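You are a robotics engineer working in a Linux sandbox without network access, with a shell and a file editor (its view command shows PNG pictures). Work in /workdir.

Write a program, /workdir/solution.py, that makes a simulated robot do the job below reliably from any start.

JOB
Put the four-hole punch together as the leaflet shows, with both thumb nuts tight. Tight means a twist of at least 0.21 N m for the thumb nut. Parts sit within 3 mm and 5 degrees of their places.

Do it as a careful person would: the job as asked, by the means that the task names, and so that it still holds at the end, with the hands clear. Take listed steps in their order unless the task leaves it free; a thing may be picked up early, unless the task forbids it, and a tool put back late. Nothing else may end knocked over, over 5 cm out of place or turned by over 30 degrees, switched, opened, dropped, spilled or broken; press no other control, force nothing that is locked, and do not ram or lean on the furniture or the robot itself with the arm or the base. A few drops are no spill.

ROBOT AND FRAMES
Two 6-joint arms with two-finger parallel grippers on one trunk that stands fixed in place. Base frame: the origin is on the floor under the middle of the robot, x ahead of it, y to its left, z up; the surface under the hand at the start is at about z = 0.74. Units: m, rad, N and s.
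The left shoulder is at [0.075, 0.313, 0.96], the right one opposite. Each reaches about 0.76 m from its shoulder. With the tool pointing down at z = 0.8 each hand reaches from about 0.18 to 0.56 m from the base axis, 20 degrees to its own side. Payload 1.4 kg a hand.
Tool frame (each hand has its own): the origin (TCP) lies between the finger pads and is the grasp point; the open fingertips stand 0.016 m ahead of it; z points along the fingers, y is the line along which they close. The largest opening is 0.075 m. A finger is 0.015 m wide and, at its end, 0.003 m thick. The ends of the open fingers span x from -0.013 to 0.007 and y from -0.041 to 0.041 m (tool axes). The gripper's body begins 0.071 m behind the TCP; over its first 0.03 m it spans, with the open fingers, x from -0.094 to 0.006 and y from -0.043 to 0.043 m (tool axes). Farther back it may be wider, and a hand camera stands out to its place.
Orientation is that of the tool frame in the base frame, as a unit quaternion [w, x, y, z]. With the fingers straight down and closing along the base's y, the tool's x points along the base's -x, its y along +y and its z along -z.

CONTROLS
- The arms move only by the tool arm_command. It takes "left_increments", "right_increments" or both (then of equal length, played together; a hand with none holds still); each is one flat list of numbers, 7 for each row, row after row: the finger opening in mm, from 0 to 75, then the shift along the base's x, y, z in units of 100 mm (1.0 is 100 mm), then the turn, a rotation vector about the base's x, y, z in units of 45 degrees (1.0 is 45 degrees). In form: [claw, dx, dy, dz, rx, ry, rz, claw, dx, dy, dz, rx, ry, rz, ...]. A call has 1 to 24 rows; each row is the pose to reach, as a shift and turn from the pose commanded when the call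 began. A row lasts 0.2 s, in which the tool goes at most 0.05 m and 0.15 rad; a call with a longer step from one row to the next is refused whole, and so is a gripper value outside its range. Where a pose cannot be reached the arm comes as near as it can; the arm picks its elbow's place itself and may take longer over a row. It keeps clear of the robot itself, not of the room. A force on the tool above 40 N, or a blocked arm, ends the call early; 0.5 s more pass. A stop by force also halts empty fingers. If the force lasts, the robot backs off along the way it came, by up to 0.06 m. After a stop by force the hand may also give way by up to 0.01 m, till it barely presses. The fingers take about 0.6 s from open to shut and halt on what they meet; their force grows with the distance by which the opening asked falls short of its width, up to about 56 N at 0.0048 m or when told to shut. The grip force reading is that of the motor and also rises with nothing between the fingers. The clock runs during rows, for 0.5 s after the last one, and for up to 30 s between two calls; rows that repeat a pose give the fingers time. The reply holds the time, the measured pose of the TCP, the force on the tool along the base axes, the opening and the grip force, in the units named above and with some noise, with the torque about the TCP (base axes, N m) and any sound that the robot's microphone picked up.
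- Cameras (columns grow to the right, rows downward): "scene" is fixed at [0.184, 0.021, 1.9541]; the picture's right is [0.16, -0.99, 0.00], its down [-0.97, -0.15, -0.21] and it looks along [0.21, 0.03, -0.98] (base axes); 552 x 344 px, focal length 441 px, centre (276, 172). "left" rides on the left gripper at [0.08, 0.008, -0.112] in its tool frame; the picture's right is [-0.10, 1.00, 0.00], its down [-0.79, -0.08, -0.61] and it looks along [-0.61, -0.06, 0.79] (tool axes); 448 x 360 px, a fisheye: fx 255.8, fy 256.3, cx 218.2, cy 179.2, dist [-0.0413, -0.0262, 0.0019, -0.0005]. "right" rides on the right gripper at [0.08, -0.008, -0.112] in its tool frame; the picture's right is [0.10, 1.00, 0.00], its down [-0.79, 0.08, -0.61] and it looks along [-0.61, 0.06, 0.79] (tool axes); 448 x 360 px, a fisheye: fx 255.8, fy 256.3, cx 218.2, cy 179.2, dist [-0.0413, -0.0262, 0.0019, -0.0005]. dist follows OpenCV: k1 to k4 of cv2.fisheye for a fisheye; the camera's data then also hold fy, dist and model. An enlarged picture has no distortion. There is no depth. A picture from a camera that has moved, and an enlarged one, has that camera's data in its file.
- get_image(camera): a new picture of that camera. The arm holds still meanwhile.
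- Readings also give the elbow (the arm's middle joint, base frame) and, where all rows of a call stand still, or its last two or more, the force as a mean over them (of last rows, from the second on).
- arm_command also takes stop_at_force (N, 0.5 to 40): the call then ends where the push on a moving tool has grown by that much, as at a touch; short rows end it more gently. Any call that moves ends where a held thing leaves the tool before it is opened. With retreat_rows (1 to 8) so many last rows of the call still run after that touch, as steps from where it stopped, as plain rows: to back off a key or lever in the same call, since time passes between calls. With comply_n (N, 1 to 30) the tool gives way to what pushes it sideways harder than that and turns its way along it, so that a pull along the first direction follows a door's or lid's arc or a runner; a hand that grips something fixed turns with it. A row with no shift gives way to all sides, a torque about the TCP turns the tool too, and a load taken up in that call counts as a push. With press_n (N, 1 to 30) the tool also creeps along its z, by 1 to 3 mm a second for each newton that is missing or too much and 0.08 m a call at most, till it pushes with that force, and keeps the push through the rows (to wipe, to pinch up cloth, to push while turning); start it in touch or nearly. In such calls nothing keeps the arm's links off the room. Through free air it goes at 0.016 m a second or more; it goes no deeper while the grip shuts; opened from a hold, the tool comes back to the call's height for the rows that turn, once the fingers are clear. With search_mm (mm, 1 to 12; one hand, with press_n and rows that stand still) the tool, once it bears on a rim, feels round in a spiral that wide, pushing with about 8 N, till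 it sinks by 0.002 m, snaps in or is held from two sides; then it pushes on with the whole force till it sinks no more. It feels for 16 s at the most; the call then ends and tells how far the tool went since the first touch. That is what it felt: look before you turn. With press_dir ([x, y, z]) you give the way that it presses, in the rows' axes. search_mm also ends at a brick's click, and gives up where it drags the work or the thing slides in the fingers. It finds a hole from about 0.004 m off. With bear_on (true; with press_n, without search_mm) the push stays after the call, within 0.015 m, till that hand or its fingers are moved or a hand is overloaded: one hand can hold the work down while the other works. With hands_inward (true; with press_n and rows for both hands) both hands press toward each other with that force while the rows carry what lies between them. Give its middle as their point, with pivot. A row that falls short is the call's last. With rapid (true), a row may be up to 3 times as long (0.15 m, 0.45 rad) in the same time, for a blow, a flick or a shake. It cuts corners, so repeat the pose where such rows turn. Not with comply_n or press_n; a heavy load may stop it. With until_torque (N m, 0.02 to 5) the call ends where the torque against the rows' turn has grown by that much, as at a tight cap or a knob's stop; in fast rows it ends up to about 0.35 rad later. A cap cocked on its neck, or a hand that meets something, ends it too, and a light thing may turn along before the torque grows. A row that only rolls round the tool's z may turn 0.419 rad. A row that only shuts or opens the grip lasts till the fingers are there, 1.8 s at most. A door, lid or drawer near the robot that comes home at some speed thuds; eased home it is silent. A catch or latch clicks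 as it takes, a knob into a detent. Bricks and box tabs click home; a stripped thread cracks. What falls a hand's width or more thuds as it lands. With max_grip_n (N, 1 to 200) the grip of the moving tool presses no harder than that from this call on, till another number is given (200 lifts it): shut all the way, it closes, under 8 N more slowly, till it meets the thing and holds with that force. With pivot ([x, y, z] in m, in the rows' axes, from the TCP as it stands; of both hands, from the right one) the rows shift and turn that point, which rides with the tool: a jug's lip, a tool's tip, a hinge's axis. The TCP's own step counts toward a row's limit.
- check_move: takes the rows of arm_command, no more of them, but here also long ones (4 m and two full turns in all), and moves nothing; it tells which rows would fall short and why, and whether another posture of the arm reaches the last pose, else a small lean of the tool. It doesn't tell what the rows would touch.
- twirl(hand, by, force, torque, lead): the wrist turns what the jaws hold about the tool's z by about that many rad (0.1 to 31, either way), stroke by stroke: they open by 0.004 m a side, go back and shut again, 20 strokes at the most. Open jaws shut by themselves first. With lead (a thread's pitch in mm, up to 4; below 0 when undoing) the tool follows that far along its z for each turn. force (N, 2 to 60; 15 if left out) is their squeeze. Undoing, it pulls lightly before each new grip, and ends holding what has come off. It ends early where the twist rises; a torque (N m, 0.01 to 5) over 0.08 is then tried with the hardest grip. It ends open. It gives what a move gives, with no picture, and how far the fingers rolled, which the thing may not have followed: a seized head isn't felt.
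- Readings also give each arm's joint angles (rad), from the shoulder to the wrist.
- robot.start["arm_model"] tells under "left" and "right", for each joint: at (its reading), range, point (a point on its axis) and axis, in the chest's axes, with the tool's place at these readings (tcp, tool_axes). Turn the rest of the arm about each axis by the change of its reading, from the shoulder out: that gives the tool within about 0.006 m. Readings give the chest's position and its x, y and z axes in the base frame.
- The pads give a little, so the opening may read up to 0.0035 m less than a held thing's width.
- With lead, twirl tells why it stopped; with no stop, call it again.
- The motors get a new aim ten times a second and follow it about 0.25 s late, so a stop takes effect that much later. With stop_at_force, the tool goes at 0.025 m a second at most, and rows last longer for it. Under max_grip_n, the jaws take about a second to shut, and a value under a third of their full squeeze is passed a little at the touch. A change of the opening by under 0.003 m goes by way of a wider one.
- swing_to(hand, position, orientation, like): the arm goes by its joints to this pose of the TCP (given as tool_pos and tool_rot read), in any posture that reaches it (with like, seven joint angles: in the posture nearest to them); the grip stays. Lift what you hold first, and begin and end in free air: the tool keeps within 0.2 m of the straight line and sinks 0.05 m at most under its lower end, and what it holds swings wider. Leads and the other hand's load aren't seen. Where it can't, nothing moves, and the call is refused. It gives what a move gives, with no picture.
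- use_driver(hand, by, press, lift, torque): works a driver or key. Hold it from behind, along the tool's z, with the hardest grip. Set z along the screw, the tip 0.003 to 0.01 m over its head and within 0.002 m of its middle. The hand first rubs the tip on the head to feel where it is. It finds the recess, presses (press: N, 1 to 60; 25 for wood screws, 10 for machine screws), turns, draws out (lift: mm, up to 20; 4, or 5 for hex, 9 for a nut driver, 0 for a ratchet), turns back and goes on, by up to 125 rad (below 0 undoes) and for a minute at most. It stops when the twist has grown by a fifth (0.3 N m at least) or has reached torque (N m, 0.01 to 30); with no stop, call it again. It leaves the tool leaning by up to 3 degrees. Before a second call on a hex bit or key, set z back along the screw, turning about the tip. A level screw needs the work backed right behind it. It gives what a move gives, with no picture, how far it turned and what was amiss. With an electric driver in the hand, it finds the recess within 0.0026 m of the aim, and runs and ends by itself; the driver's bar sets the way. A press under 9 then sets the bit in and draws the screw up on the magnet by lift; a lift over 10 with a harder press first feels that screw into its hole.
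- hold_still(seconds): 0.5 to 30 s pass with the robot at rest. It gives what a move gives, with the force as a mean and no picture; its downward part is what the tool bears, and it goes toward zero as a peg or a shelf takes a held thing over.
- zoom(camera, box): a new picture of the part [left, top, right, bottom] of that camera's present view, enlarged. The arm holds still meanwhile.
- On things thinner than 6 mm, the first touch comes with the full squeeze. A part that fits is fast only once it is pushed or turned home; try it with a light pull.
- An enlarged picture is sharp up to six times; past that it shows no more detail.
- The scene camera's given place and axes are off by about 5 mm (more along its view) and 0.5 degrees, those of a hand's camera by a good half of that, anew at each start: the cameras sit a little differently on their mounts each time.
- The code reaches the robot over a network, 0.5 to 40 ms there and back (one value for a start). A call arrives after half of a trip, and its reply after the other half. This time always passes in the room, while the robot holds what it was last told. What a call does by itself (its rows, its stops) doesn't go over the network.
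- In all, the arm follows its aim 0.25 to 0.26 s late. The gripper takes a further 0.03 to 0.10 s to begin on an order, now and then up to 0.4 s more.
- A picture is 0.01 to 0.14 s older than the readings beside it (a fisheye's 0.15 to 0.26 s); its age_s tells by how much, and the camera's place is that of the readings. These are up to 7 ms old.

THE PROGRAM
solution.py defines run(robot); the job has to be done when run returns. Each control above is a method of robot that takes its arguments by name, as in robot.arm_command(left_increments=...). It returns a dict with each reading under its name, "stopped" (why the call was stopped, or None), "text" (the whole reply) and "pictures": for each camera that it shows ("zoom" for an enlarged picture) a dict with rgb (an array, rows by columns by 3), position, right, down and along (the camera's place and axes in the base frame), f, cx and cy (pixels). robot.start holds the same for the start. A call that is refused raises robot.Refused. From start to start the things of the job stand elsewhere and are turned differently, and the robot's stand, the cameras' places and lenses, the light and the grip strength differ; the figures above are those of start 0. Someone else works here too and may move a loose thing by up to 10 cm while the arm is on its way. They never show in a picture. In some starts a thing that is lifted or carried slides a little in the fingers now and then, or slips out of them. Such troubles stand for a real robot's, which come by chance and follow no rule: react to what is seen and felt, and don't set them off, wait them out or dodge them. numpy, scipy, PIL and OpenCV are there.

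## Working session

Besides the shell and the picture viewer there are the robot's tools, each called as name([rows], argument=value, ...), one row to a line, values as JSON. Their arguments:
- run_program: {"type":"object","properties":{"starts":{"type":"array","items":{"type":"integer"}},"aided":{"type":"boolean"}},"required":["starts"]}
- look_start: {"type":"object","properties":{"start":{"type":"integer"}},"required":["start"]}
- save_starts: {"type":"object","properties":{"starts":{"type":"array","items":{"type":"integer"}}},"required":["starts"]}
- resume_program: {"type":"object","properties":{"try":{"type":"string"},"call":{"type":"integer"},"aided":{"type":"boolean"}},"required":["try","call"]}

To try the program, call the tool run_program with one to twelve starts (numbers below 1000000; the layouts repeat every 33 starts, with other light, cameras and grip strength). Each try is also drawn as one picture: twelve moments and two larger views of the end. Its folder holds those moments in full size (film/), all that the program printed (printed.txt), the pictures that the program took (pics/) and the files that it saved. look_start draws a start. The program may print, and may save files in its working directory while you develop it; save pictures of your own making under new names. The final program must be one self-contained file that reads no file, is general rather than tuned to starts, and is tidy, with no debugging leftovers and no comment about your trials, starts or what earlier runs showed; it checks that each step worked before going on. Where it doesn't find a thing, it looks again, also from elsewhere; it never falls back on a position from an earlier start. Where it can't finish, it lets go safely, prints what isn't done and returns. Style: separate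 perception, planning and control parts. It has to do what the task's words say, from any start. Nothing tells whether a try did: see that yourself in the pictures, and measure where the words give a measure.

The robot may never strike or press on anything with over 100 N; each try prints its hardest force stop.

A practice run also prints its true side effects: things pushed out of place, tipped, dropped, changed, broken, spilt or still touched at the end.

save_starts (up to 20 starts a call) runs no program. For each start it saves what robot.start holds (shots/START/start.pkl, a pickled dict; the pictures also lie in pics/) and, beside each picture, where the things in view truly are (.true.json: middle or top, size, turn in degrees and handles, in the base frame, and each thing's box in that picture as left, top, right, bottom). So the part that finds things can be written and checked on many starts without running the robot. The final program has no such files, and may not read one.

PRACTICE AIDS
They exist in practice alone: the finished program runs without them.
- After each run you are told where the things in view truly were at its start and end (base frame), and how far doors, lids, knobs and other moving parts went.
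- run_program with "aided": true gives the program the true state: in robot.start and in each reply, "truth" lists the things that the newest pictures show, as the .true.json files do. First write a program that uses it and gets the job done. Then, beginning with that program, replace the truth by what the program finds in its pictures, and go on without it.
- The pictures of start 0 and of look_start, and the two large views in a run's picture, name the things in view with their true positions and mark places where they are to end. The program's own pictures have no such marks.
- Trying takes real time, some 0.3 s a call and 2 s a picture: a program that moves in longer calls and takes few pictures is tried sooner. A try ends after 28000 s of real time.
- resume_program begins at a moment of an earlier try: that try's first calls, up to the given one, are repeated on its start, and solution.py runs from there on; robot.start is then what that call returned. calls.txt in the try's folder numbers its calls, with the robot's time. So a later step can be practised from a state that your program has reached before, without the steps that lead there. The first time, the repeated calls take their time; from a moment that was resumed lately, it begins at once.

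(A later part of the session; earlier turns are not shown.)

```bash
cd /workdir && cat src/y_job.py src/z_run.py src/j_nuts.py src/h_scene.py
```

```text
from j_nuts import *  #DBG


# =============================================================================
# The job: the leaflet's steps
# =============================================================================

class Job:
    """Works through the steps, and tries again after a setback."""

    MOST_MOVES = 10

    def __init__(self, scene):
        self.scene = scene
        self.handling = None

    def seats(self, step):
        """The free seats of a step, by their spots."""
        bar = self.scene.base.place @ shift([0, 0, 38 * MM * (step.bar is GUIDE)])
        taken = [thing.place for thing in self.scene.all(step.kind) if thing.seated]
        seats = {spot: step.seat(bar, spot) for spot in step.spots}
        return {spot: seat for spot, seat in seats.items() if not any(np.allclose(seat, place) for place in taken)}

    def open_steps(self):
        return [step for step in STEPS if self.seats(step)]

    def choose(self, step, goals):
        """The loose part that is the easiest to bring to a goal, and its first move or stroke."""
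        scene = self.scene
        planners = [Planner([arm.model for arm in scene.arms], thing, scene.besides(thing), scene.bare)
                    for thing in scene.all(step.kind) if not thing.seated]
        choices = [(planner.first_move(goals), planner.thing) for planner in planners]
        if step.kind.small and not any(move for move, _ in choices):
            choices = [(planner.raking(), planner.thing) for planner in planners]
        if not any(move for move, _ in choices):
            raise Missing(f"no {step.kind.name} is within reach", *[planner.thing for planner in planners])
        return min((choice for choice in choices if choice[0]), key=lambda choice: choice[0].cost)

    def fit(self, step, spot):
        """Fit the held part; should it slip, it may still have dropped into its seat."""
        handling = self.handling
        fitting = (Screwing if step.kind is NUT else Fitting)(handling, step, spot)
        try:
            fitting.fit()
        except Setback:
            if handling.holding or handling.held is None or step.kind not in (BED, GUIDE, COLLAR):
                raise
            if np.linalg.norm((handling.carried.middle - fitting.seat[:3, 3])[:2]) > 15 * MM:
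                raise
            handling.give_up()
        fitting.check()

    def move_one(self, step):
        """Bring one part nearer to a free seat; True if it now sits there."""
        seats = self.seats(step)
        goals = {spot: Station(seat, final=True) for spot, seat in seats.items()}
        move, thing = self.choose(step, list(goals.values()))
        arm = self.scene.clear_for(move.model)
        log('PICK', step.kind.name, arm.side, thing.middle * 1e3, 'tilt %.0f' % np.degrees(thing.tilt), 'cost %.1f' % move.cost, 'pitch %.0f' % np.degrees(np.arccos(-move.tool[2, 2])), 'rake' if isinstance(move, Stroke) else 'final' if move.station.final else 'relay')  #DBG
        self.handling = Handling(self.scene, arm, thing)
        if isinstance(move, Stroke):
            self.handling.rake(move)
        elif not move.station.final:
            self.handling.take(move.tool)
            self.handling.put_aside(move.station)
        else:
            self.handling.take(move.tool)
            spot = next(spot for spot, goal in goals.items() if goal is move.station)
            self.fit(step, spot)
            thing.place, thing.seated = seats[spot], True
            log('SEATED', step.kind.name, spot)  #DBG
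        self.handling = None
        return thing.seated

    def empty_hand(self):
        if self.handling:
            self.handling.give_up()
            self.handling = None

    def recover(self, setback):
        """Empty the hand after a setback, and look for what has gone."""
        self.empty_hand()
        if isinstance(setback, Misfit):
            self.scene.find_punch()
        if isinstance(setback, Missing):
            self.scene.search(self.open_steps()[0].kind, setback.args[1:])

    def assemble(self):
        setback, moves = None, 0
        while self.open_steps():
            try:
                if setback:
                    self.recover(setback)
                setback = None
                moves = 0 if self.move_one(self.open_steps()[0]) else moves + 1
            except Setback as trouble:
                log('SETBACK', trouble.args[0])  #DBG
                setback, moves = trouble, moves + 1
            if moves > self.MOST_MOVES:
                raise Unfinished(setback.args[0] if setback else "a part can't be brought to its seat")

    def stand_clear(self):
        """Put down whatever is held, and take both hands away from the punch."""
        for action in [self.empty_hand] * 2 + [lambda arm=arm: arm.park(Relief(self.scene.things))
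                                               for arm in self.scene.arms]:
            try:
                action()
            except (Setback, Unfinished) as trouble:
                print(f"While standing clear: {trouble.args[0]}.")
def run(robot):
    scene = Scene([Arm(robot, side) for side in ("left", "right")])
    robot, scene = begin(robot); log('start', which_start(robot) if robot.truth else '?')  #DBG
    job = Job(scene)
    try:
        scene.survey()
        checkpoint('survey', scene)  #DBG
        job.assemble()
    except (Setback, Unfinished) as trouble:
        log('FAILED', trouble.args[0])  #DBG
        left = ", ".join(step.kind.name for step in (job.open_steps() if scene.all(BASE) else STEPS))
        print(f"Not finished: {trouble.args[0]}. Still to be fitted: {left}.")
    else:
        print("The punch is put together, and both thumb nuts are tight.")
    job.stand_clear()
    log('END', 'peak', peak()); checkpoint('end', scene)  #DBG
from i_handling import *  #DBG


class Screwing(Fitting):
    """Starts a thumb nut on its stud, runs it down stroke by stroke, and tightens it."""

    LEAD = 1.25 * MM
    MOST_TURNS = 11
    WIDE = NUT.width + 16 * MM
    LIGHT_GRIP = 15
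    # The joints' friction adds up to 0.1 N m to the twist that is read.
    AIMED_TWIST, LEAST_TWIST = 0.42, 0.34

    def stroke(self, tool):
        """The poses that a tool pose takes on the widest stroke about the stud, a quarter radian apart."""
        point = self.seat[:3, 3]
        first, last = widest_stroke(self.arm.model, self.handling.relief, tool, point, self.WIDE)
        if first - last < 1.2 or angle_between(tool[:3, 2], -UP) > 0.38:
            raise Setback("the thumb nut can't be turned as it is held")
        angles = np.linspace(first, last, 2 + int((first - last) / 0.25))
        return raised(spun(tool, point, angles), (angles - first) / (2 * np.pi) * self.LEAD)

    def arrive(self):
        tool = self.stroke(self.handling.tool_for(Station(self.seat)))[0]
        self.handling.bring(raised(tool, self.clear + 20 * MM))

    def note(self, text):  #DBG
        a = self.arm; log('  nut', text, 'open %.1f' % (a.opening * 1e3), 'grip', a.reading('gripper_force'), 'moment', a.reading('moment'), 'tcp', (a.tool[:3, 3] - self.seat[:3, 3]) * 1e3, 'yaw %.1f' % np.degrees(yaw_of(a.tool)))  #DBG

    def start_thread(self):
        """Set the nut on the stud and turn it until a light pull no longer lifts it; return the stroke."""
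        arm, depth = self.arm, self.step.depth
        for attempt, (farther, radius, press, drag) in enumerate(self.TRIES[:4]):
            self.line_up()
            stroke = self.stroke(self.tool())
            tools = shift(farther * unit(self.sight_line * [1, 1, 0]) + (depth - 3 * MM) * UP) @ stroke
            arm.follow(raised(tools[:1], 9 * MM), settle=True)
            arm.land(tools[0], 0.02, 1.5)
            self.note('landed')  #DBG
            if attempt:
                arm.feel(raised(tools[0], 3 * MM), self.seat[:3, 3], 0.7 * radius, press, drag, rows=23)
                self.note('felt')  #DBG
            arm.trace(np.concatenate([line(a, b)[[4, 9]] for a, b in zip(tools, tools[1:])]), -2.0 * UP)
            self.note('turned %d' % len(tools))  #DBG
            before = arm.tool
            arm.land(raised(before, 9 * MM), 0.02)
            self.note('pulled')  #DBG
            if arm.tool[2, 3] - before[2, 3] < 3.5 * MM:
                arm.land(before)
                return raised(stroke, 2 * MM)
            arm.rise(17 * MM)
            arm.follow(raised(tools[::-1], 23 * MM))
        raise Misfit("the thumb nut doesn't take on its thread")

    def turn_back(self, tools, force):
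        """Let the nut go, and grip it again at the start of a stroke."""
        arm = self.arm
        arm.release(self.WIDE)
        now = np.linalg.norm(twist_between(arm.goal, tools), axis=1).argmin()
        arm.play(arm.aims(np.concatenate([tools[now::-1], tools[:1]])), tools[0], rapid=True)
        arm.set_grip(0, max_grip_n=force)
        if not self.handling.holding:
            raise Missing("the thumb nut has come off its stud", self.handling.thing)

    def run_down(self, tools):
        """Turn the nut through a stroke with a light grip; False if the twist rose on the way."""
        self.turn_back(tools, self.LIGHT_GRIP)
        try:
            self.arm.play(self.arm.aims(tools[1:]), tools[-1], rapid=True, until_torque=0.2)
        except Stopped:
            self.note('stopped')  #DBG
            return False
        self.note('stroke')  #DBG
        return True

    def tighten(self, tools):
        """Turn the nut in small steps with the hardest grip; True once the twist shows that it is tight."""
        arm, twists = self.arm, []
        self.turn_back(tools, arm.FULL_GRIP)
        for tool in spun(tools[0], self.seat[:3, 3], -0.04 * np.arange(1, 26)):
            arm.play([arm.aims(tool)] * 2, tool)
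            twists.append(arm.reading("moment")[2])
            if twists[-1] > self.AIMED_TWIST:
                break
        log('  twists', twists); self.note('tight')  #DBG
        return twists[-1] > self.AIMED_TWIST or np.mean(twists[-3:]) > self.LEAST_TWIST

    def fit(self):
        self.arrive()
        tools = self.start_thread()
        self.handling.thing.place, self.handling.held = self.seat, None
        strokes = int(2 * np.pi * self.MOST_TURNS / (0.24 * len(tools)))
        tight = any(not self.run_down(tools) and self.tighten(tools) for _ in range(strokes)) or self.tighten(tools)
        self.arm.release(self.WIDE)
        self.arm.rise(HOVER)
        if not tight:
            raise Unfinished("a thumb nut doesn't come tight")
from g_arm import *  #DBG


# =============================================================================
# The job: what lies where
# =============================================================================

class Unfinished(Exception):
    """The job can't be carried on."""


class Scene:
    """Keeps track of the things on the table by looking at them with the hands' cameras."""

    # Bearing, radius, height, yaw and pitch of the poses from which an arm surveys its half of the table.
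    VIEWPOINTS = ((0.9, 0.24, 0.9, -1.2, 0.2), (0.7, 0.24, 0.94, -0.6, 0.1), (0.5, 0.4, 0.94, -1.2, -0.1),
                  (0.5, 0.48, 0.9, -1.2, 0.3), (0.3, 0.52, 0.94, -0.6, 0.5), (0.3, 0.48, 0.94, 1.2, 0.5),
                  (0.3, 0.36, 0.94, 0.9, 0.1), (-0.2, 0.36, 0.9, 1.2, 0.2), (-0.2, 0.52, 0.94, 0.3, 0.5),
                  (-0.2, 0.44, 0.94, -1.2, 0.1), (-0.5, 0.48, 0.94, -0.9, 0.4), (-0.8, 0.32, 0.98, 0.9, -0.1))
    TILES = ((30, 30, 230, 230), (206, 30, 406, 230))

    def __init__(self, arms):
        self.arms = arms
        self.things = [Thing(TRUNK, on_table(0, 0, 0))]
        self.bare = None
        self.vacated = []

    def all(self, *kinds):
        return [thing for thing in self.things if thing.kind in kinds]

    def besides(self, *things):
        return [thing for thing in self.things if thing not in things]

    @property
    def base(self):
        return self.all(BASE)[0]

    @property
    def punch(self):
        return [self.base] + [thing for thing in self.things if thing.seated]

    def doubts(self, thing):
        """How often a part has been missed at a thing's place."""
        return sum(np.linalg.norm((point - thing.middle)[:2]) < 12 * MM for point in self.vacated)

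    def searchable(self):
        """A mask of the table top and a little more, without the places where parts were missed again and again."""
        chart = Chart(2 * MM)
        mask = cv2.dilate(np.uint8(self.bare), chart.disc(16 * MM))
        for point in self.vacated:
            if sum(np.linalg.norm((other - point)[:2]) < 12 * MM for other in self.vacated) > 2:
                cv2.circle(mask, chart.pixels(point).astype(int).tolist(), 8, 0, -1)
        return mask > 0

    def first_shots(self, arm):
        """Survey an arm's half of the table, and find its camera's mount and its wrist's offsets."""
        shots, mounted = [], False
        for viewpoint in self.VIEWPOINTS:
            arm.swing(arm.pose_at(*viewpoint))
            if not mounted:
                arm.set_grip(55 * MM)
                arm.pause()
                mounted = fit_mount(arm.look(arm.tool[:3, 3], 90 * MM))
                arm.set_grip(OPEN)
            arm.pause()
            shots.append(arm.shoot(self.TILES))
        arm.swing(arm.rest)
        arm.model.table = table_colour(views_of(shots))
        align_wrist(arm.model, shots)
        return shots

    def survey(self):
        """Find everything, and the arms' errors with it."""
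        for arm in self.arms:
            arm.swing(arm.rest)
        shots = [shot for arm in self.arms for shot in self.first_shots(arm)]
        self.things += find_bars([arm.model for arm in self.arms], shots, self.things)
        if not self.all(BASE):
            raise Unfinished("the base isn't seen")
        self.things += find_racks(shots, self.things)
        self.things += filter(None, [find_leaflet(shots, self.things)])
        self.bare = bare_table(shots)
        self.things += find_small_parts(shots, self.things, self.missing(), self.searchable())
        for t in self.things: log('thing', t.kind.name, t.middle * 1e3, 'yaw %.0f tilt %.0f' % (np.degrees(yaw_of(t.place)), np.degrees(t.tilt)))  #DBG
        for a in self.arms: log('errors', a.model.errors * 1e3)  #DBG

    def clear_for(self, model):
        """Take the other arm out of the way of the one with this model, and return the latter."""
        arm, other = self.arms if self.arms[0].model is model else self.arms[::-1]
        other.park(Relief(self.things))
        return arm

    def look_round(self, arm):
        """Survey an arm's half of the table again."""
        shots = []
        self.clear_for(arm.model)
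        arm.travel(arm.pose_at(*self.VIEWPOINTS[0]), Relief(self.things), grip=OPEN)
        for viewpoint in self.VIEWPOINTS:
            arm.swing(arm.pose_at(*viewpoint))
            arm.pause()
            shots.append(arm.shoot(self.TILES))
        return shots

    def missing(self):
        """How many of each kind of part are not accounted for."""
        counts = {kind: kind.count - len(self.all(kind)) for kind in BARS + SMALL_PARTS}
        return {kind: count for kind, count in counts.items() if count}

    def arms_nearest(self, thing):
        return sorted(self.arms, key=lambda arm: -arm.outward * thing.middle[1])

    def search(self, kind, gone):
        """Forget the parts that have gone, and look for all that are missing until those of a kind turn up."""
        gone, shots = [thing for thing in gone if thing in self.things], []
        self.vacated += [thing.middle for thing in gone]
        kinds = {kind} | {thing.kind for thing in gone}
        for arm in self.arms_nearest((gone or [self.base])[0]):
            shots += self.look_round(arm)
            self.things = self.besides(*gone)
            keep('search', shots, things=[(t.kind.name, t.place, t.seated) for t in self.things]); DBG['n'] += 1; before = list(self.things)  #DBG
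            for bar in BARS:
                if bar in self.missing():
                    self.things += filter(None, [find_bar(shots, bar, self.things, self.searchable())])
            self.things += find_small_parts(shots, self.things, self.missing(), self.searchable())
            for t in self.besides(*before): log('found', t.kind.name, t.middle * 1e3, 'tilt %.0f' % np.degrees(t.tilt), truth_near(t))  #DBG
            if not kinds & set(self.missing()):
                return

    def find_punch(self):
        """Look where the punch stands now."""
        punch, shots = self.punch, []
        for arm in self.arms_nearest(self.base):
            shots += self.look_round(arm)
            keep('punch', shots, things=[(t.kind.name, t.place, t.seated) for t in self.things]); DBG['n'] += 1  #DBG
            motion = find_punch(shots, punch, self.besides(*punch), self.searchable())
            if motion is not None:
                for thing in punch:
                    thing.place = motion @ thing.place
                return
```

```bash
cd /workdir && cat src/g_arm.py src/f_plan.py
```

```text
from f_plan import *  #DBG


# =============================================================================
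# Control: one arm
# =============================================================================

class Setback(Exception):
    """Something went wrong that another try may put right."""


class Stopped(Setback):
    """The robot ended a move early."""


def picture_pose(picture):
    """The pose of a picture's camera as the robot gives it."""
    left, _, right = np.linalg.svd(np.array([picture["right"], picture["down"], picture["along"]], float).T)
    return pose(left @ right, picture["position"])


class Arm:
    """Moves one arm by true poses, and takes pictures with its camera."""

    ROW_SHIFT, ROW_TURN, ROWS = 45 * MM, 0.13, 24
    DITHER = np.array([0.6, 0.7, -0.8, 1.0, 0.8, 0.8])
    FULL_GRIP = 200
    SLACK = np.array([0.0055, 0.0065, 0.0065, 0.008, 0.008, 0.006])
    STIFFNESS = np.array([80.0, 80.0, 80.0, 10.0, 10.0, 10.0])

    def __init__(self, robot, side):
        self.robot, self.side = robot, side
        self.reply = robot.start
        self.lens = robot.start["pictures"][side]
        self.kinematics = Kinematics(robot.start["arm_model"][side], robot.start["chest position"])
        self.given_mount = inverse(self.read) @ picture_pose(self.lens)
        self.model = ArmModel(self.kinematics, self.given_mount)
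        self.outward = np.sign(self.kinematics.shoulder[1])
        self.rest = pose(tool_rotation(1.45 * self.outward, 0), [0.1, 0.6 * self.outward, 1.0])
        self.aim, self.goal, self.grip = self.read, self.tool, OPEN
        self.burden, self.trim = 0.0, np.zeros(6)

    def reading(self, name):
        return self.reply[f"{self.side}_{name}"]

    @property
    def read(self):
        rotation = Rotation.from_quat(self.reading("tool_rot"), scalar_first=True)
        return pose(rotation.as_matrix(), self.reading("tool_pos"))

    @property
    def tool(self):
        return self.model.true(self.read)

    @property
    def opening(self):
        return self.reading("gripper_width")

    # -- moving ---------------------------------------------------------------

    def aims(self, tools, push=np.zeros(3), extra=0.0):
        """What to command so that the soft joints stand at true tool poses and exert a push.

        The extra is added to the joints' angles.
        """
        postures = self.model.posture(tools)
        torques = self.kinematics.jacobian(postures)[..., 3:] @ (push + self.burden * UP)[..., None]
        postures = postures + torques[..., 0] / self.STIFFNESS + self.trim + extra
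        return self.kinematics.forward(postures.clip(self.kinematics.low + 0.005, self.kinematics.high - 0.005))

    def call(self, control, **arguments):
        try:
            self.reply = control(**arguments)
        except self.robot.Refused as refusal:
            raise Setback(f"the {self.side} arm's move was refused: {refusal}") from refusal
        if self.reply["stopped"]:
            self.aim, self.goal = self.read, self.tool
            raise Stopped(f"the {self.side} arm was stopped: {self.reply['stopped']}")

    def play(self, aims, goal, grip=None, **options):
        """Run rows through aims that lead to a true pose."""
        self.grip = self.grip if grip is None else grip
        for first in range(0, len(aims), self.ROWS):
            chunk = np.asarray(aims[first:first + self.ROWS])
            twists = twist_between(self.aim, chunk)
            rows = np.c_[np.full(len(chunk), self.grip / MM), twists[:, 3:] * 10, twists[:, :3] * 4 / np.pi]
            self.call(self.robot.arm_command, **{f"{self.side}_increments": rows.ravel().tolist()}, **options)
            self.aim = chunk[-1]
        self.goal = goal

    def swing(self, goal):
        """Go by the joints to a true pose; this also tells the robot afresh where the aim is."""
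        aim = self.aims(goal)
        quaternion = Rotation.from_matrix(aim[:3, :3]).as_quat(scalar_first=True)
        self.call(self.robot.swing_to, hand=self.side, position=aim[:3, 3].tolist(), orientation=quaternion.tolist(),
                  like=self.kinematics.readings(self.kinematics.backward(aim)).tolist())
        self.aim, self.goal = aim, goal

    def paced(self, path, speed):
        """Rows along a dense path of aims that start and end gently."""
        path = np.concatenate([self.aim[None], path])
        twists = twist_between(path[:-1], path[1:])
        step = min(self.ROW_SHIFT, 0.2 * speed)
        cost = np.maximum(np.linalg.norm(twists[:, 3:], axis=1) / step,
                          np.linalg.norm(twists[:, :3], axis=1) / self.ROW_TURN)
        way = np.r_[0, np.cumsum(cost + 1e-9)]
        pace = np.ones(int(np.ceil(way[-1])) + 1)
        pace[[0, -1]] = 0.5
        marks = np.cumsum(pace) / pace.sum() * way[-1]
        index = np.clip(np.searchsorted(way, marks) - 1, 0, len(twists) - 1)
        part = (marks - way[index]) / (way[index + 1] - way[index])
        return twisted(path[index], twists[index] * part[:, None])

    def follow(self, path, speed=0.15, grip=None, settle=False, press=0.0, **options):
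        """Move along a dense path of true poses, pressing down with a force, and come to rest.

        To settle, every joint is rocked ever less about its aim, so that friction leaves it there.
        """
        rocking = 0.015 * np.repeat((-1.0) ** np.arange(8) * np.linspace(1, 0.25, 8), 2) if settle else [0.0]
        rest = self.aims(path[-1], -press * UP, np.outer(np.r_[rocking, 0.0], self.DITHER))
        self.play(np.concatenate([self.paced(self.aims(path, -press * UP), speed), rest]), path[-1], grip, **options)

    def glide(self, goal, speed=0.08, **options):
        """Move straight to a true pose."""
        self.follow(line(self.goal, goal), speed, **options)

    def rise(self, height, speed=0.08, **options):
        self.glide(raised(self.goal, height), speed, **options)

    def trace(self, tools, pushes=np.zeros(3), **options):
        """Go through true poses, one in each row, aiming ahead by what the joints' friction keeps back."""
        postures = self.model.posture(np.concatenate([self.goal[None], tools]))
        lead = self.SLACK * np.clip(np.gradient(postures, axis=0)[1:] / 5e-4, -1, 1)
        aims = self.aims(tools, pushes, lead)
        self.play(np.concatenate([aims, aims[-1:]]), tools[-1], **options)

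    def land(self, goal, speed=0.04, press=0.0):
        """Move straight and closely to a true pose nearby, ending with a push."""
        twist = twist_between(self.goal, goal)
        rows = 2 + int(max(np.linalg.norm(twist[3:]) / (0.2 * speed), np.linalg.norm(twist[:3]) / 0.05))
        parts = np.arange(1, rows + 1)[:, None] / rows
        self.trace(twisted(self.goal, parts * twist), -press * parts ** 3 * UP)

    def travel(self, goal, relief, load=None, **options):
        """Go over everything on the table to a true pose; the load is a part at its pose in the tool frame."""
        points = [Gripper.finger_skin(OPEN), Gripper.body_skin(self.model.mount)]
        if load:
            points.append(carry(load.place, load.shape.skin))
        path = route(self.model, relief, self.goal, goal, np.vstack(points))
        self.follow(path, 0.17 if load else 0.22, **options)
        if np.abs(self.kinematics.backward(self.aim) - self.kinematics.backward(self.read)).max() > 0.12:
            log('DESYNC', twist_between(self.aim, self.read) * 1e3, self.kinematics.backward(self.aim), self.kinematics.backward(self.read))  #DBG
            self.swing(goal)

    def park(self, relief):
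        if np.linalg.norm(self.goal[:3, 3] - self.rest[:3, 3]) > 0.08:
            self.travel(self.rest, relief)

    def pause(self, seconds=0.5):
        self.reply = self.robot.hold_still(seconds=seconds)

    def set_grip(self, grip, **options):
        self.play([self.aim], self.goal, grip, **options)

    def balance(self):
        """Make up for what a load still draws the settled joints off their aim."""
        miss = self.model.posture(self.goal) - self.kinematics.backward(self.read)
        log('balance', miss * 1e3, 'weight', self.burden + miss[1:4] * self.STIFFNESS[1:4] / self.kinematics.jacobian(self.model.posture(self.goal))[1:4, 5])  #DBG
        self.trim = self.trim + miss.clip(-0.05, 0.05)

    def feel(self, touch, pivot, radius, press, drag, swing=0.0, rows=47):
        """Rub a held part on its seat in a widening spiral, so that it drops in.

        The tool pose of the first touch is given; the part also swings about the upright through the pivot.
        The push leans ahead by the drag that the rubbing is expected to meet.
        """
        row = np.arange(rows)
        size = np.clip(np.minimum((row + 1) / (rows - 4), (rows - 2 - row) / 3), 0, 1)
        shifts = radius * size[:, None] * about(2, row * 2 * np.pi / 9)[..., 0]
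        turns = shift(pivot) @ pose(about(2, swing * size * np.sin(row * 2 * np.pi / 5.6))) @ shift(-pivot)
        drags = drag * unit(np.gradient(shifts, axis=0)) * (size > 0)[:, None]
        self.trace(shift(shifts) @ turns @ touch, drags - press * UP)

    def wiggle(self, goal, press=0.0):
        """Move slowly to a true pose in small level circles, so that a sliding part doesn't bind."""
        twist = twist_between(self.goal, goal)
        rows = 4 + int(np.linalg.norm(twist[3:]) / (1.3 * MM))
        row = np.arange(1, rows + 1)
        circles = 1.0 * MM * about(2, row * np.pi / 2.5)[..., 0] * (row < rows - 1)[:, None]
        self.trace(shift(circles) @ twisted(self.goal, row[:, None] / rows * twist), -press * UP)

    def release(self, opening):
        """Take all strain off the joints where they stand, and open the fingers."""
        self.burden, self.trim = 0.0, np.zeros(6)
        self.glide(self.tool, 0.05)
        self.set_grip(opening, max_grip_n=self.FULL_GRIP)

    # -- looking --------------------------------------------------------------

    def zoom(self, box):
        return self.robot.zoom(camera=self.side, box=[float(edge) for edge in box])["pictures"]["zoom"]

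    def shoot(self, boxes):
        pictures = [self.zoom(box) for box in boxes]
        read = picture_pose(pictures[-1]) @ inverse(self.given_mount)
        return Shot(self.model, self.kinematics.backward(read), self.opening, pictures)

    def box_around(self, point, width):
        """The square of the fisheye picture that takes in so wide a field around a point."""
        x, y, z = carry(inverse(self.tool @ self.model.mount), point)
        angle = min(np.arctan2(np.hypot(x, y), z), 1.2)
        bent = angle * np.polyval(np.r_[self.lens["dist"][::-1], 1], angle ** 2)
        middle = np.array([self.lens["cx"], self.lens["cy"]]) + self.lens["f"] * bent * unit(np.array([x, y]))
        size = np.array(np.shape(self.lens["rgb"])[1::-1])
        half = np.clip(self.lens["f"] * np.arctan2(width / 2, np.linalg.norm([x, y, z])), 38, 140)
        middle = np.clip(middle, half, size - half)
        return np.r_[middle - half, middle + half]

    def look(self, point, width):
        return self.shoot([self.box_around(point, width)])

    def pose_at(self, bearing, radius, height, yaw, pitch):
        """A tool pose given from the shoulder, with angles counted toward the arm's own side."""
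        x, y, _ = self.kinematics.shoulder + radius * about(2, self.outward * bearing)[:, 0]
        return pose(tool_rotation(self.outward * (bearing + yaw), pitch), [x, y, height])
from e_scene import *  #DBG


# =============================================================================
# Planning: room for the hand, grasps, moves and routes
# =============================================================================

OPEN = 75 * MM
HOVER = 45 * MM


def strain(model, tools):
    """A cost for how near each tool pose takes the arm to its limits."""
    posture = model.posture(tools)
    spare = np.minimum(posture - model.kinematics.low, model.kinematics.high - posture) - 0.03
    spare[..., 2] = np.minimum(spare[..., 2], (posture[..., 2] - 0.1) / 4)
    return np.where((spare > 0).all(-1), (0.1 / np.maximum(spare, 0.004)).sum(-1) ** 1.5 / 3, np.inf)


def rate(model, relief, tools, kind):
    """The cost of gripping or letting go of a part at each tool pose; infinite where that can't be done."""
    flat = tools.reshape(-1, 4, 4)
    costs = np.full(len(flat), np.inf)
    some = np.flatnonzero(flat[:, 2, 2] < -0.15)
    if len(some):
        costs[some] = strain(model, flat[some]) + 0.3 * strain(model, raised(flat[some], HOVER))
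    some = np.flatnonzero(np.isfinite(costs))
    for first in range(0, len(some), 300):
        batch = some[first:first + 300]
        room = relief.room(model, flat[batch], kind.width + 4 * MM)
        costs[batch] += np.interp(room / MM, [0, 2, 4, 6, 10], [12, 4, 1.5, 0.6, 0], left=np.inf)
        costs[batch] += 6 * relief.blocks_view(model, flat[batch], HOVER)
    return costs.reshape(tools.shape[:-2])


def awkwardness(tools, ratings, kind):
    """A cost for fitting a part with a leaning hand, and for having little room to turn a nut."""
    lean = angle_between(tools[..., :3, 2], -UP)
    if kind is not NUT:
        return (lean / 0.3) ** 2
    share = np.isfinite(ratings).mean(1, keepdims=True)
    return np.where(lean < 0.3, (lean / 0.1) ** 2 + 40 * (0.55 - share).clip(0), np.inf)


def opening_for(model, relief, tool, kind):
    """An opening that shares the room at a tool pose between the fingers' insides and outsides."""
    return min(OPEN, kind.width + 5 * MM + max(0, relief.room(model, tool[None], kind.width + 4 * MM)[0]))


@cache
def symmetries(kind):
    """The motions that leave a part looking the same."""
    middle = shift(kind.shape.middle)
    if not kind.small:
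        return middle @ pose(about(2, np.pi * np.arange(1 + kind.reversible))) @ inverse(middle)
    spins = pose(about(2, np.radians(np.arange(0, 360, 12))))
    flip = middle @ pose(about(0, np.pi)) @ inverse(middle)
    return np.concatenate([spins, flip @ spins]) if kind.reversible else spins


SLANT_STEP = np.radians(7.5)


@cache
def grasps(kind):
    """Tool poses in a part's frame, in the order of their slant about the closing line, and a cost for each."""
    count = 7 if not kind.small else 12 if kind.reversible else 24
    poses, costs = [], []
    offsets = [0] if kind.small else np.array([0, -15, 15, -30, 30]) * MM
    for yaw, offset in itertools.product([0] if kind.small else [0, np.pi], offsets):
        for slant in np.arange(-count, count + 1) * SLANT_STEP:
            rotation = tool_rotation(yaw, slant)
            sine, cosine = abs(np.sin(slant)), abs(np.cos(slant))
            pad = 16 * MM - (5.5 - 6.5 * cosine) / sine * MM if kind.small and sine > 0.75 else 9 * MM
            corners = (np.array([(-7 * MM, 0, 16 * MM - pad), (6 * MM, 0, 16 * MM - pad)]) @ rotation.T)[:, 2]
            upright = abs(slant) < np.pi / 2 + 0.01
            height = kind.grip - corners.min() if upright else kind.shape.height - 2.5 * MM - corners.max()
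            poses.append(pose(rotation, [offset, kind.shape.middle[1], height]) @ shift([0, 0, -pad]))
            costs.append(min(slant ** 2, 1.5) + (offset / (12 * MM)) ** 2)
    return np.array(poses), np.array(costs)


@dataclass
class Station:
    """A pose at which a part is taken up or put down, and by how much it may lean when let go."""

    place: np.ndarray
    slack: float = 0.0
    final: bool = False


@dataclass
class Move:
    """One arm takes a part up at a tool pose and brings it to a station."""

    model: ArmModel
    tool: np.ndarray
    station: Station
    cost: float


@dataclass
class Stroke:
    """One arm draws a part along with its fingertips, from a tool pose and by a way."""

    model: ArmModel
    tool: np.ndarray
    way: np.ndarray
    cost: float


class Planner:
    """Finds the cheapest way to bring a part to one of its places, by way of the table if need be."""

    RELAY_COST = 5.0

    def __init__(self, models, thing, others, bare):
        self.models, self.thing, self.kind = models, thing, thing.kind
        self.relief = Relief(others)
        self.bare = bare
        self.grasps, self.grasp_costs = grasps(self.kind)
        self._ratings = {}

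    def tools(self, station):
        return station.place @ symmetries(self.kind)[:, None] @ self.grasps

    def ratings(self, station):
        """The cost for each arm, symmetry and grasp at a station."""
        key = station.place.tobytes()
        if key not in self._ratings:
            tools = self.tools(station)
            self._ratings[key] = np.array([rate(model, self.relief, tools, self.kind) for model in self.models])
            if station.final:
                self._ratings[key] = 2 * self._ratings[key] + awkwardness(tools, self._ratings[key], self.kind)
        return self._ratings[key]

    def taking(self, station):
        return self.ratings(station).min(1) + self.grasp_costs

    def leaving(self, station):
        costs = self.ratings(station).min(1)
        steps = np.arange(-int(station.slack / SLANT_STEP), int(station.slack / SLANT_STEP) + 1)
        return ndimage.grey_erosion(costs, structure=-2.0 * steps[None] ** 2, mode="nearest")

    def free_spots(self, radius, most):
        """Well spread points on the bare table, around the middle, with that much free room."""
        chart = self.relief.chart
        taken = (self.relief.layers[0].reshape(chart.shape) > TABLE + MM) | ~self.bare
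        room = cv2.distanceTransform(np.uint8(~taken), cv2.DIST_L2, 3).ravel() * chart.cell
        cells = np.flatnonzero(room > radius)
        points = chart.point(cells)
        merit = np.minimum(room[cells], radius + 30 * MM) - 0.12 * np.linalg.norm(points - [0.35, 0], axis=1)
        spots = []
        while len(spots) < most and np.isfinite(merit).any():
            spots.append(points[merit.argmax()])
            merit[np.linalg.norm(points - spots[-1], axis=1) < 70 * MM] = -np.inf
        return spots

    def standing_relays(self):
        slack = {PIN: 0, SPRING: SLANT_STEP}.get(self.kind, 2 * SLANT_STEP)
        return [Station(on_table(*spot, 0), slack + 1e-6) for spot in self.free_spots(35 * MM, 24)]

    def lying_relays(self):
        lean = pose(about(1, np.radians(82 if self.kind is PIN else 90))) @ shift(-self.kind.shape.middle)
        lean = raised(lean, -carry(lean, self.kind.shape.corners)[:, 2].min())
        return [Station(on_table(*spot, yaw) @ lean, 3 * SLANT_STEP + 1e-6)
                for spot in self.free_spots(55 * MM, 6) for yaw in np.arange(6) * np.pi / 3]

    def bar_relays(self):
        places = on_table(*grid(np.arange(0.24, 0.6, 0.015), np.arange(-0.3, 0.31, 0.03),
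                                np.radians(np.arange(0, 180 if self.kind.reversible else 360, 15))).T)
        skin = self.kind.shape.skin[self.kind.shape.skin[:, 2] == 0]
        places = places[self.relief.depths(places, skin)[4] < MM]
        ends = self.relief.chart.pixels(rotate(places[:, None], self.kind.shape.bounds) + places[:, None, :3, 3])
        ends = np.clip(ends.round().astype(int), 0, np.array(self.bare.shape[::-1]) - 1)
        places = places[self.bare[ends[..., 1], ends[..., 0]].all(1)]
        return [Station(place) for place in places[::1 + len(places) // 120]]

    def cheapest(self, goals, relays):
        start = Station(self.thing.place)
        stations = relays + goals
        taking = np.array([self.taking(station) for station in [start] + relays])
        leaving = np.array([self.leaving(station) for station in stations])
        moves = (taking[:, None] + leaving[None]).min((2, 3))
        to_go = np.r_[np.full(len(relays), np.inf), np.zeros(len(goals))]
        for _ in range(3):
            to_go[:len(relays)] = (moves[1:] + to_go).min(1) + self.RELAY_COST * (3 if self.kind is PIN else 1)
        best = (moves[0] + to_go).argmin()
        arm, grasp = np.unravel_index((taking[0] + leaving[best]).argmin(), leaving[best].shape)
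        tool = self.tools(start)[self.ratings(start)[arm, :, grasp].argmin(), grasp]
        return Move(self.models[arm], tool, stations[best], moves[0, best] + to_go[best])

    def first_move(self, goals):
        """The first move on the cheapest way to a goal; None if there is no way."""
        relays = []
        move = self.cheapest(goals, relays)
        for more, tolerable in self.relay_choices():
            if move.cost > tolerable and np.isfinite(self.taking(Station(self.thing.place))).any():
                relays += more()
                move = self.cheapest(goals, relays)
        return move if np.isfinite(move.cost) else None

    def relay_choices(self):
        """Ways to put the part down in between, each with the cost from which it is worth a thought."""
        return ((self.standing_relays, 12), (self.lying_relays, 40)) if self.kind.small else ((self.bar_relays, 14),)

    def way_out(self, model, held):
        """The handiest station on the table for a part that is held at a pose in the tool frame."""
        for more, _ in self.relay_choices():
            stations = more()
            costs = [setting_down(model, self.relief, held, station)[0] + 0.1 * rank * self.kind.small
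                     for rank, station in enumerate(stations)]
            if np.isfinite(costs).any():
                return stations[np.argmin(costs)]
        return None

    def raking(self):
        """A stroke of the shut fingertips that draws a part which no grasp reaches to a better place."""
        middle, corners, strokes = self.thing.middle, self.thing.corners, []
        floor = corners[:, 2].min()
        for model, yaw in itertools.product(self.models, np.radians(np.arange(0, 360, 15))):
            ahead = about(2, yaw)[:, 0]
            pitches, rolls = grid(np.radians(np.arange(0, 71, 5)), [-np.pi / 2, np.pi / 2]).T
            sunk = min(9 * MM, corners[:, 2].max() - floor - 4 * MM)
            behind = ((corners - middle) @ ahead).max() + 7 * MM + sunk * np.tan(pitches + 0.17).clip(0, 2)
            tips = np.r_[middle[:2], corners[:, 2].max() - sunk] + np.outer(behind, ahead)
            tools = pose(tool_rotation(yaw + 0 * pitches, pitches) @ about(2, rolls), tips) @ shift([0, 0, -16 * MM])
            way = -np.outer(behind - ((corners - middle) @ ahead).max() + 40 * MM, ahead)
            costs = strain(model, tools) + strain(model, shift(way) @ tools) + pitches
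            for part in (0, 0.5, 1):
                costs[self.relief.room(model, shift(part * way) @ tools, 0) < 2 * MM] = np.inf
            after = Station(shift(-40 * MM * ahead) @ self.thing.place)
            if np.isfinite(costs.min()) and self.relief.depths(after.place[None], self.kind.shape.skin)[0, 0] < 3 * MM:
                best = costs.argmin()
                strokes.append(Stroke(model, tools[best], way[best], costs[best] + min(self.taking(after).min(), 60)))
        return min(strokes, key=lambda stroke: stroke.cost, default=None)


def setting_down(model, relief, held, station):
    """The cost and the best tool pose for putting a part, held at a pose in the tool frame, down at a station."""
    steps = np.arange(-int(station.slack / 0.04), int(station.slack / 0.04) + 1) * 0.04
    hinge = unit(held.place[1, :3])
    leans = pose(turn(np.outer(steps, hinge)))
    places = station.place @ symmetries(held.kind)[:, None] @ leans
    lowest = (places[..., 2, :3] @ held.shape.corners.T).min(-1) + places[..., 2, 3]
    places = raised(places, carry(station.place, held.shape.corners)[:, 2].min() - lowest)
    tools = places @ inverse(held.place)
    costs = rate(model, relief, raised(tools, 5 * MM), held.kind) + 2 * (steps / SLANT_STEP) ** 2
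    return costs.min(), tools.reshape(-1, 4, 4)[costs.argmin()]


def roomiest(model, relief, tools, load):
    """Of some tool poses, the first that has the most room for the arm, the hand and its load."""
    hand = relief.room(model, tools, load.kind.width)
    touching = relief.depths(raised(tools @ load.place, 8 * MM), load.shape.skin)[2] > 0
    costs = np.minimum(strain(model, tools), 50) + 100 * touching + 100 * (hand < 0) + 300 * (6 * MM - hand).clip(0)
    return tools[(costs + 0.5 * np.arange(len(tools))).argmin()]


def spun(tool, point, angles):
    """A pose turned about the upright through a point."""
    return shift(point) @ pose(about(2, angles)) @ shift(-point) @ tool


def widest_stroke(model, relief, tool, point, opening):
    """The first and last angle of the longest clockwise turn that the hand can make about a point."""
    angles = np.radians(np.arange(360, -360, -5))
    tools = spun(tool, point, angles)
    runs, count = ndimage.label((strain(model, tools) < 4) & (relief.room(model, tools, opening) >= 0))
    if not count:
        return 0.0, 0.0
    return angles[runs == 1 + np.bincount(runs)[1:].argmax()][[0, -1]]


def pressing(model, relief, point):
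    """The best tool pose for touching a point from above with the tips of the shut fingers."""
    rotations = tool_rotation(*grid(np.radians(np.arange(0, 360, 15)), np.radians([0, 15, 30, 45])).T)
    tools = pose(rotations, point) @ shift([0, 0, -16 * MM])
    costs = strain(model, tools) + (angle_between(tools[:, :3, 2], -UP) / 0.3) ** 2
    costs[relief.room(model, raised(tools, 8 * MM), 0) < 4 * MM] = np.inf
    return tools[costs.argmin()] if np.isfinite(costs.min()) else None


def route(model, relief, start, end, points):
    """A dense path that takes the points, given in the tool frame, up over everything and down again."""
    first, last = model.posture(start), model.posture(end)
    first[2], last[2] = max(first[2], 0.1), max(last[2], 0.1)
    parts = np.linspace(0, 1, 50)[:, None]
    middle = (first + last) / 2
    tucked = np.r_[middle[0], 0.55, 1.25, 0.9, 0, middle[5]]
    options = []
    for pull in (0, 0.5, 1):
        path = model.from_posture(first + parts * (last - first) + pull * np.sin(np.pi * parts) * (tucked - middle))
        lowest = (path[:, 2, :3] @ points.T).min(1) + path[:, 2, 3]
        need = np.maximum(relief.depths(path, points)[-1] + 22 * MM, TABLE + 70 * MM - lowest).clip(0)
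        lift = ndimage.uniform_filter1d(ndimage.maximum_filter1d(need, 15), 9)
        path = raised(path, lift)
        options.append((lift.max() + 0.04 * pull + 0.02 * np.isinf(strain(model, path)).sum(), len(options), path))
    path = min(options)[2]
    return np.concatenate([line(start, path[0]), path, line(path[-1], end)])


def line(start, end):
    return twisted(start, np.linspace(0, 1, 11)[1:, None] * twist_between(start, end))
```

```bash
cd /workdir && cat dev/plan.py; cat dev/surv.py | head -60; ls /tmp/w | head -40
```

```text
from mos import *
KN={k.name:k for k in BARS+SMALL_PARTS+(DIE_RACK,PIN_RACK,LEAFLET,TRUNK)}
def world(s): return [Thing(KN[n],p) for n,p in pickle.load(open(f'/tmp/w/world{s}.pkl','rb'))]
STEPS=[(DIE,HOLES,9),(BED,[0],16),(COLLAR,STUDS,26),(GUIDE,[0],38),(NUT,STUDS,54),(SPRING,HOLES,51),(PIN,HOLES,40),(HANDLE,[0],82)]
def desc(m,models,tool):
    q=m.posture(tool); return '%s pitch %3.0f elbow %.2f'%('LR'[models.index(m)],np.degrees(np.arccos(-tool[2,2])),q[2])
if __name__=='__main__':
  for s in map(int,sys.argv[1:]):
    arms,S,T,things,fing=cal(s); W=world(s); models=[a.model for a in arms.values()]; bare=bare_table(S); base=W[0]
    print('== start',s,'base',base.place[:2,3]*1e3,'%.0f'%np.degrees(yaw_of(base.place)),'bare',np.ptp(np.argwhere(bare),axis=0)*2)
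    for kind,xs,z in STEPS:
        goals=[Station(base.place@shift([x*MM,0,z*MM]),0,True) for x in xs]
        for t in [w for w in W if w.kind is kind]:
            for hop in range(4):
                t0=time.time(); others=[w for w in W if w is not t]; P=Planner(models,t,others,bare); m=P.first_move(goals)
                k=None if m or not kind.small else P.raking()
                if k: print('  RAKE',kind.name,t.middle*1e3,k.way*1e3,'cost %.1f'%k.cost,desc(k.model,models,k.tool),'%.1fs'%(time.time()-t0)); t.place=shift(.04*unit(k.way))@t.place; continue
                if not m: print('  FAIL',kind.name,t.middle*1e3,'tilt %.0f'%np.degrees(t.tilt),'take',P.taking(Station(t.place)).min(1),'leave',[P.leaving(g).min(1) for g in goals]); goals.pop(); W.remove(t); break
                held=Thing(kind,inverse(m.tool)@t.place); c,tool=setting_down(m.model,P.relief,held,m.station); tool=tool if np.isfinite(c) else None
                if m.cost>float(os.environ.get("C",10)) or not m.station.final or tool is None: print('  %-10s'%kind.name,(t.middle[:2]*1e3).round(),'t%.0f'%np.degrees(t.tilt),'cost %.1f'%m.cost,desc(m.model,models,m.tool),'room %.0f'%(P.relief.room(m.model,m.tool[None],kind.width+.004)[0]*1e3),'->',(m.station.place[:2,3]*1e3).round(),desc(m.model,models,tool) if tool is not None else None,'%.1fs'%(time.time()-t0))
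                t.place=m.station.place
                if m.station.final: t.seated=True; goals=[g for g in goals if g is not m.station]; break
import sys,pickle,time; sys.path.insert(0,'/workdir/dev'); import lib; from sol import *
class FakeRobot:
    def __init__(s,start): s.start=start
def load(s,run='018'):
    D=pickle.load(open(f'/workdir/runs/{run}_start{s}/dbg/survey.pkl','rb')); r=FakeRobot(D['start'])
    arms={k:Arm(r,k) for k in('left','right')}; shots={k:[] for k in arms}; fing={k:[] for k in arms}; T=list(D['start']['truth'])
    def mk(side,op,pics):
        a=arms[side]; return Shot(a.model,a.kinematics.backward(picture_pose(pics[-1])@inverse(a.given_mount)),op,pics)
    for side,read,op,pics,tr in D['shots']:
        shots[side].append(mk(side,op,pics))
        for t in tr: T+=t or []
    for side,read,op,pics in D['fingers']: fing[side].append(mk(side,op,pics))
    U=[]
    for t in T:
        if not any(u['name']==t['name'] and np.linalg.norm(np.subtract(u['centre'],t['centre']))<.004 for u in U): U.append(t)
    return arms,shots,fing,U
NAMES={'punch base':BASE,'paper bed':BED,'press bar':HANDLE,'guide bar':GUIDE,'punch die':DIE,'return spring':SPRING,'punch pin':PIN,'spacer collar':COLLAR,'thumb nut':NUT}
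def big(s,run='018'):
    t0=time.time(); arms,shots,fing,T=load(s,run); log('==== start',s)
    for k,a in arms.items():
        a.model.table=table_colour(views_of(shots[k]))
        any(fit_mount(f) for f in fing[k])
        align_wrist(a.model,shots[k])
    S=shots['left']+shots['right']; models=[a.model for a in arms.values()]
    trunk=Thing(TRUNK,on_table(0,0,0)); things=[]
    for kind in(BASE,BED,HANDLE,GUIDE):
        t=spot_large(S,kind,things+[trunk])
        if t: things.append(t)
        else: print('missing',kind.name)
    sg=sight(S,things,.018,.04); off=calibrate(models,sg)
    print(s,'r1',len(sg),np.percentile(off,[50,80,100]),'%.1fs'%(time.time()-t0),end=' ')
    for i,t in enumerate(things):
        if t.kind in(BASE,BED): things[i]=best_reading(S,[t,Thing(t.kind,end_for_end(t))],[o for o in things if o is not t])
    sg=sight(S,things,.005); off=calibrate(models,sg)
    print('r2',len(sg),np.percentile(off,[50,80,100]),'%.1fs'%(time.time()-t0))
    for _ in range(2):
        r=spot_large(S,DIE_RACK,things+[trunk])
        if r:
            sg=sight(S,[r],.008,.04); print('rack',len(sg),end=' ')
            r.place=refine(best_views(S,r.middle,.15,6),Shape([PLATE]),r.place,[1e-4,1e-4,.05,.01,.01,1e-5],6*MM,things).place
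            things.append(best_reading(S,[Thing(k,p) for k in(DIE_RACK,PIN_RACK) for p in(r.place,end_for_end(r))],things))
    print('%.1fs'%(time.time()-t0))
    for t in things:
        tt=[x for x in T if NAMES.get(x['name']) is t.kind]
        if tt: print('     ',t.kind.name,(t.middle[:2]-tt[0]['centre'][:2])*1e3,'%.1f'%np.degrees(wrap(yaw_of(t.place)-np.radians(tt[0]['yaw']))),end='')
    print()
    return arms,S,T,things,trunk
if __name__=='__main__':
    for s in map(int,sys.argv[1:]):
        arms,S,T,things,trunk=big(s)
        pickle.dump(({k:(a.model.errors,a.model.mount,a.model.table) for k,a in arms.items()},[(t.kind.name,t.place) for t in things]),open(f'/tmp/w/cal{s}.pkl','wb'))
0
10
11
16
17
18
2
7
a.png
a.txt
all.png
b.png
b.txt
cal0.pkl
cal1.pkl
cal10.pkl
cal11.pkl
cal13.pkl
cal15.pkl
cal16.pkl
cal17.pkl
cal18.pkl
cal2.pkl
cal3.pkl
cal6.pkl
cal7.pkl
cal8.pkl
collar
dbg
die
f.png
h.png
l.png
log.txt
miss.png
mos0.png
mos10.png
mos11.png
mos16.png
mos17.png
```

```bash
cd /workdir/dev && ls /tmp/w/world*; (OMP_NUM_THREADS=1 timeout 500 python3 plan.py 17 8 2>&1 | tail -40) & (OMP_NUM_THREADS=1 timeout 500 python3 plan.py 0 16 2>&1 | tail -40); wait
```

```text
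/tmp/w/world0.pkl
/tmp/w/world10.pkl
/tmp/w/world11.pkl
/tmp/w/world16.pkl
/tmp/w/world17.pkl
/tmp/w/world18.pkl
/tmp/w/world2.pkl
/tmp/w/world7.pkl
== start 17 base [357.5  52.4] -98 bare [ 600 1408]
  FAIL collar [783.8 345.9 745.6] tilt 0 take [inf inf] leave [array([1.6, 5.3]), array([2.3, 1.6])]
  thumb nut  [ 587. -102.] t0 cost 6.7 R pitch  30 elbow 1.01 room 10 -> [458.  54.] R pitch  30 elbow 1.25 0.6s
Traceback (most recent call last):
  File "/workdir/dev/plan.py", line 9, in <module>
    arms,S,T,things,fing=cal(s); W=world(s); models=[a.model for a in arms.values()]; bare=bare_table(S); base=W[0]
                         ~~~^^^
  File "/workdir/dev/mos.py", line 3, in cal
    arms,shots,fing,T=load(s); E,B=pickle.load(open(f'/tmp/w/cal{s}.pkl','rb'))
                      ~~~~^^^
  File "/workdir/dev/surv.py", line 5, in load
    D=pickle.load(open(f'/workdir/runs/{run}_start{s}/dbg/survey.pkl','rb')); r=FakeRobot(D['start'])
                  ~~~~^^^^^^^^^^^^^^^^^^^^^^^^^^^^^^^^^^^^^^^^^^^^^^^^^^^^^
FileNotFoundError: [Errno 2] No such file or directory: '/workdir/runs/018_start8/dbg/survey.pkl'
== start 0 base [478.6  47.3] -90 bare [ 600 1408]
  collar     [687. 507.] t0 cost 10.2 L pitch  45 elbow 0.40 room 10 -> [ 479. -111.] L pitch  45 elbow 1.28 0.0s
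  pin        [ 663. -401.] t180 cost 36.1 R pitch  52 elbow 0.77 room 10 -> [324. -49.] R pitch  39 elbow 1.25 1.4s
  pin        [336. -70.] t82 cost 10.8 R pitch  29 elbow 1.60 room 10 -> [479. -73.] R pitch  52 elbow 1.92 0.1s
  pin        [ 483. -284.] t60 cost 10.9 R pitch   9 elbow 1.24 room 10 -> [479.  87.] R pitch  53 elbow 1.43 0.1s
  pin        [ 559. -399.] t73 cost 41.2 R pitch  25 elbow 0.50 room 0 -> [ 350. -163.] R pitch  29 elbow 2.33 1.3s
  pin        [ 338. -142.] t82 cost 11.0 R pitch  31 elbow 1.78 room 10 -> [478. 167.] R pitch  52 elbow 1.05 0.1s
== start 16 base [ 375.6 -224.5] 170 bare [ 696 1256]
  die        [337. 170.] t109 cost 15.0 L pitch  14 elbow 1.93 room 6 -> [272. 247.] L pitch   7 elbow 2.27 1.1s
  die        [276. 254.] t90 cost 7.5 L pitch  38 elbow 1.78 room 10 -> [ 478. -126.] L pitch  52 elbow 1.16 0.5s
  paper bed  [348.  -7.] t0 cost 12.4 R pitch  23 elbow 1.94 room 4 -> [ 376. -225.] R pitch  23 elbow 1.14 0.0s
```

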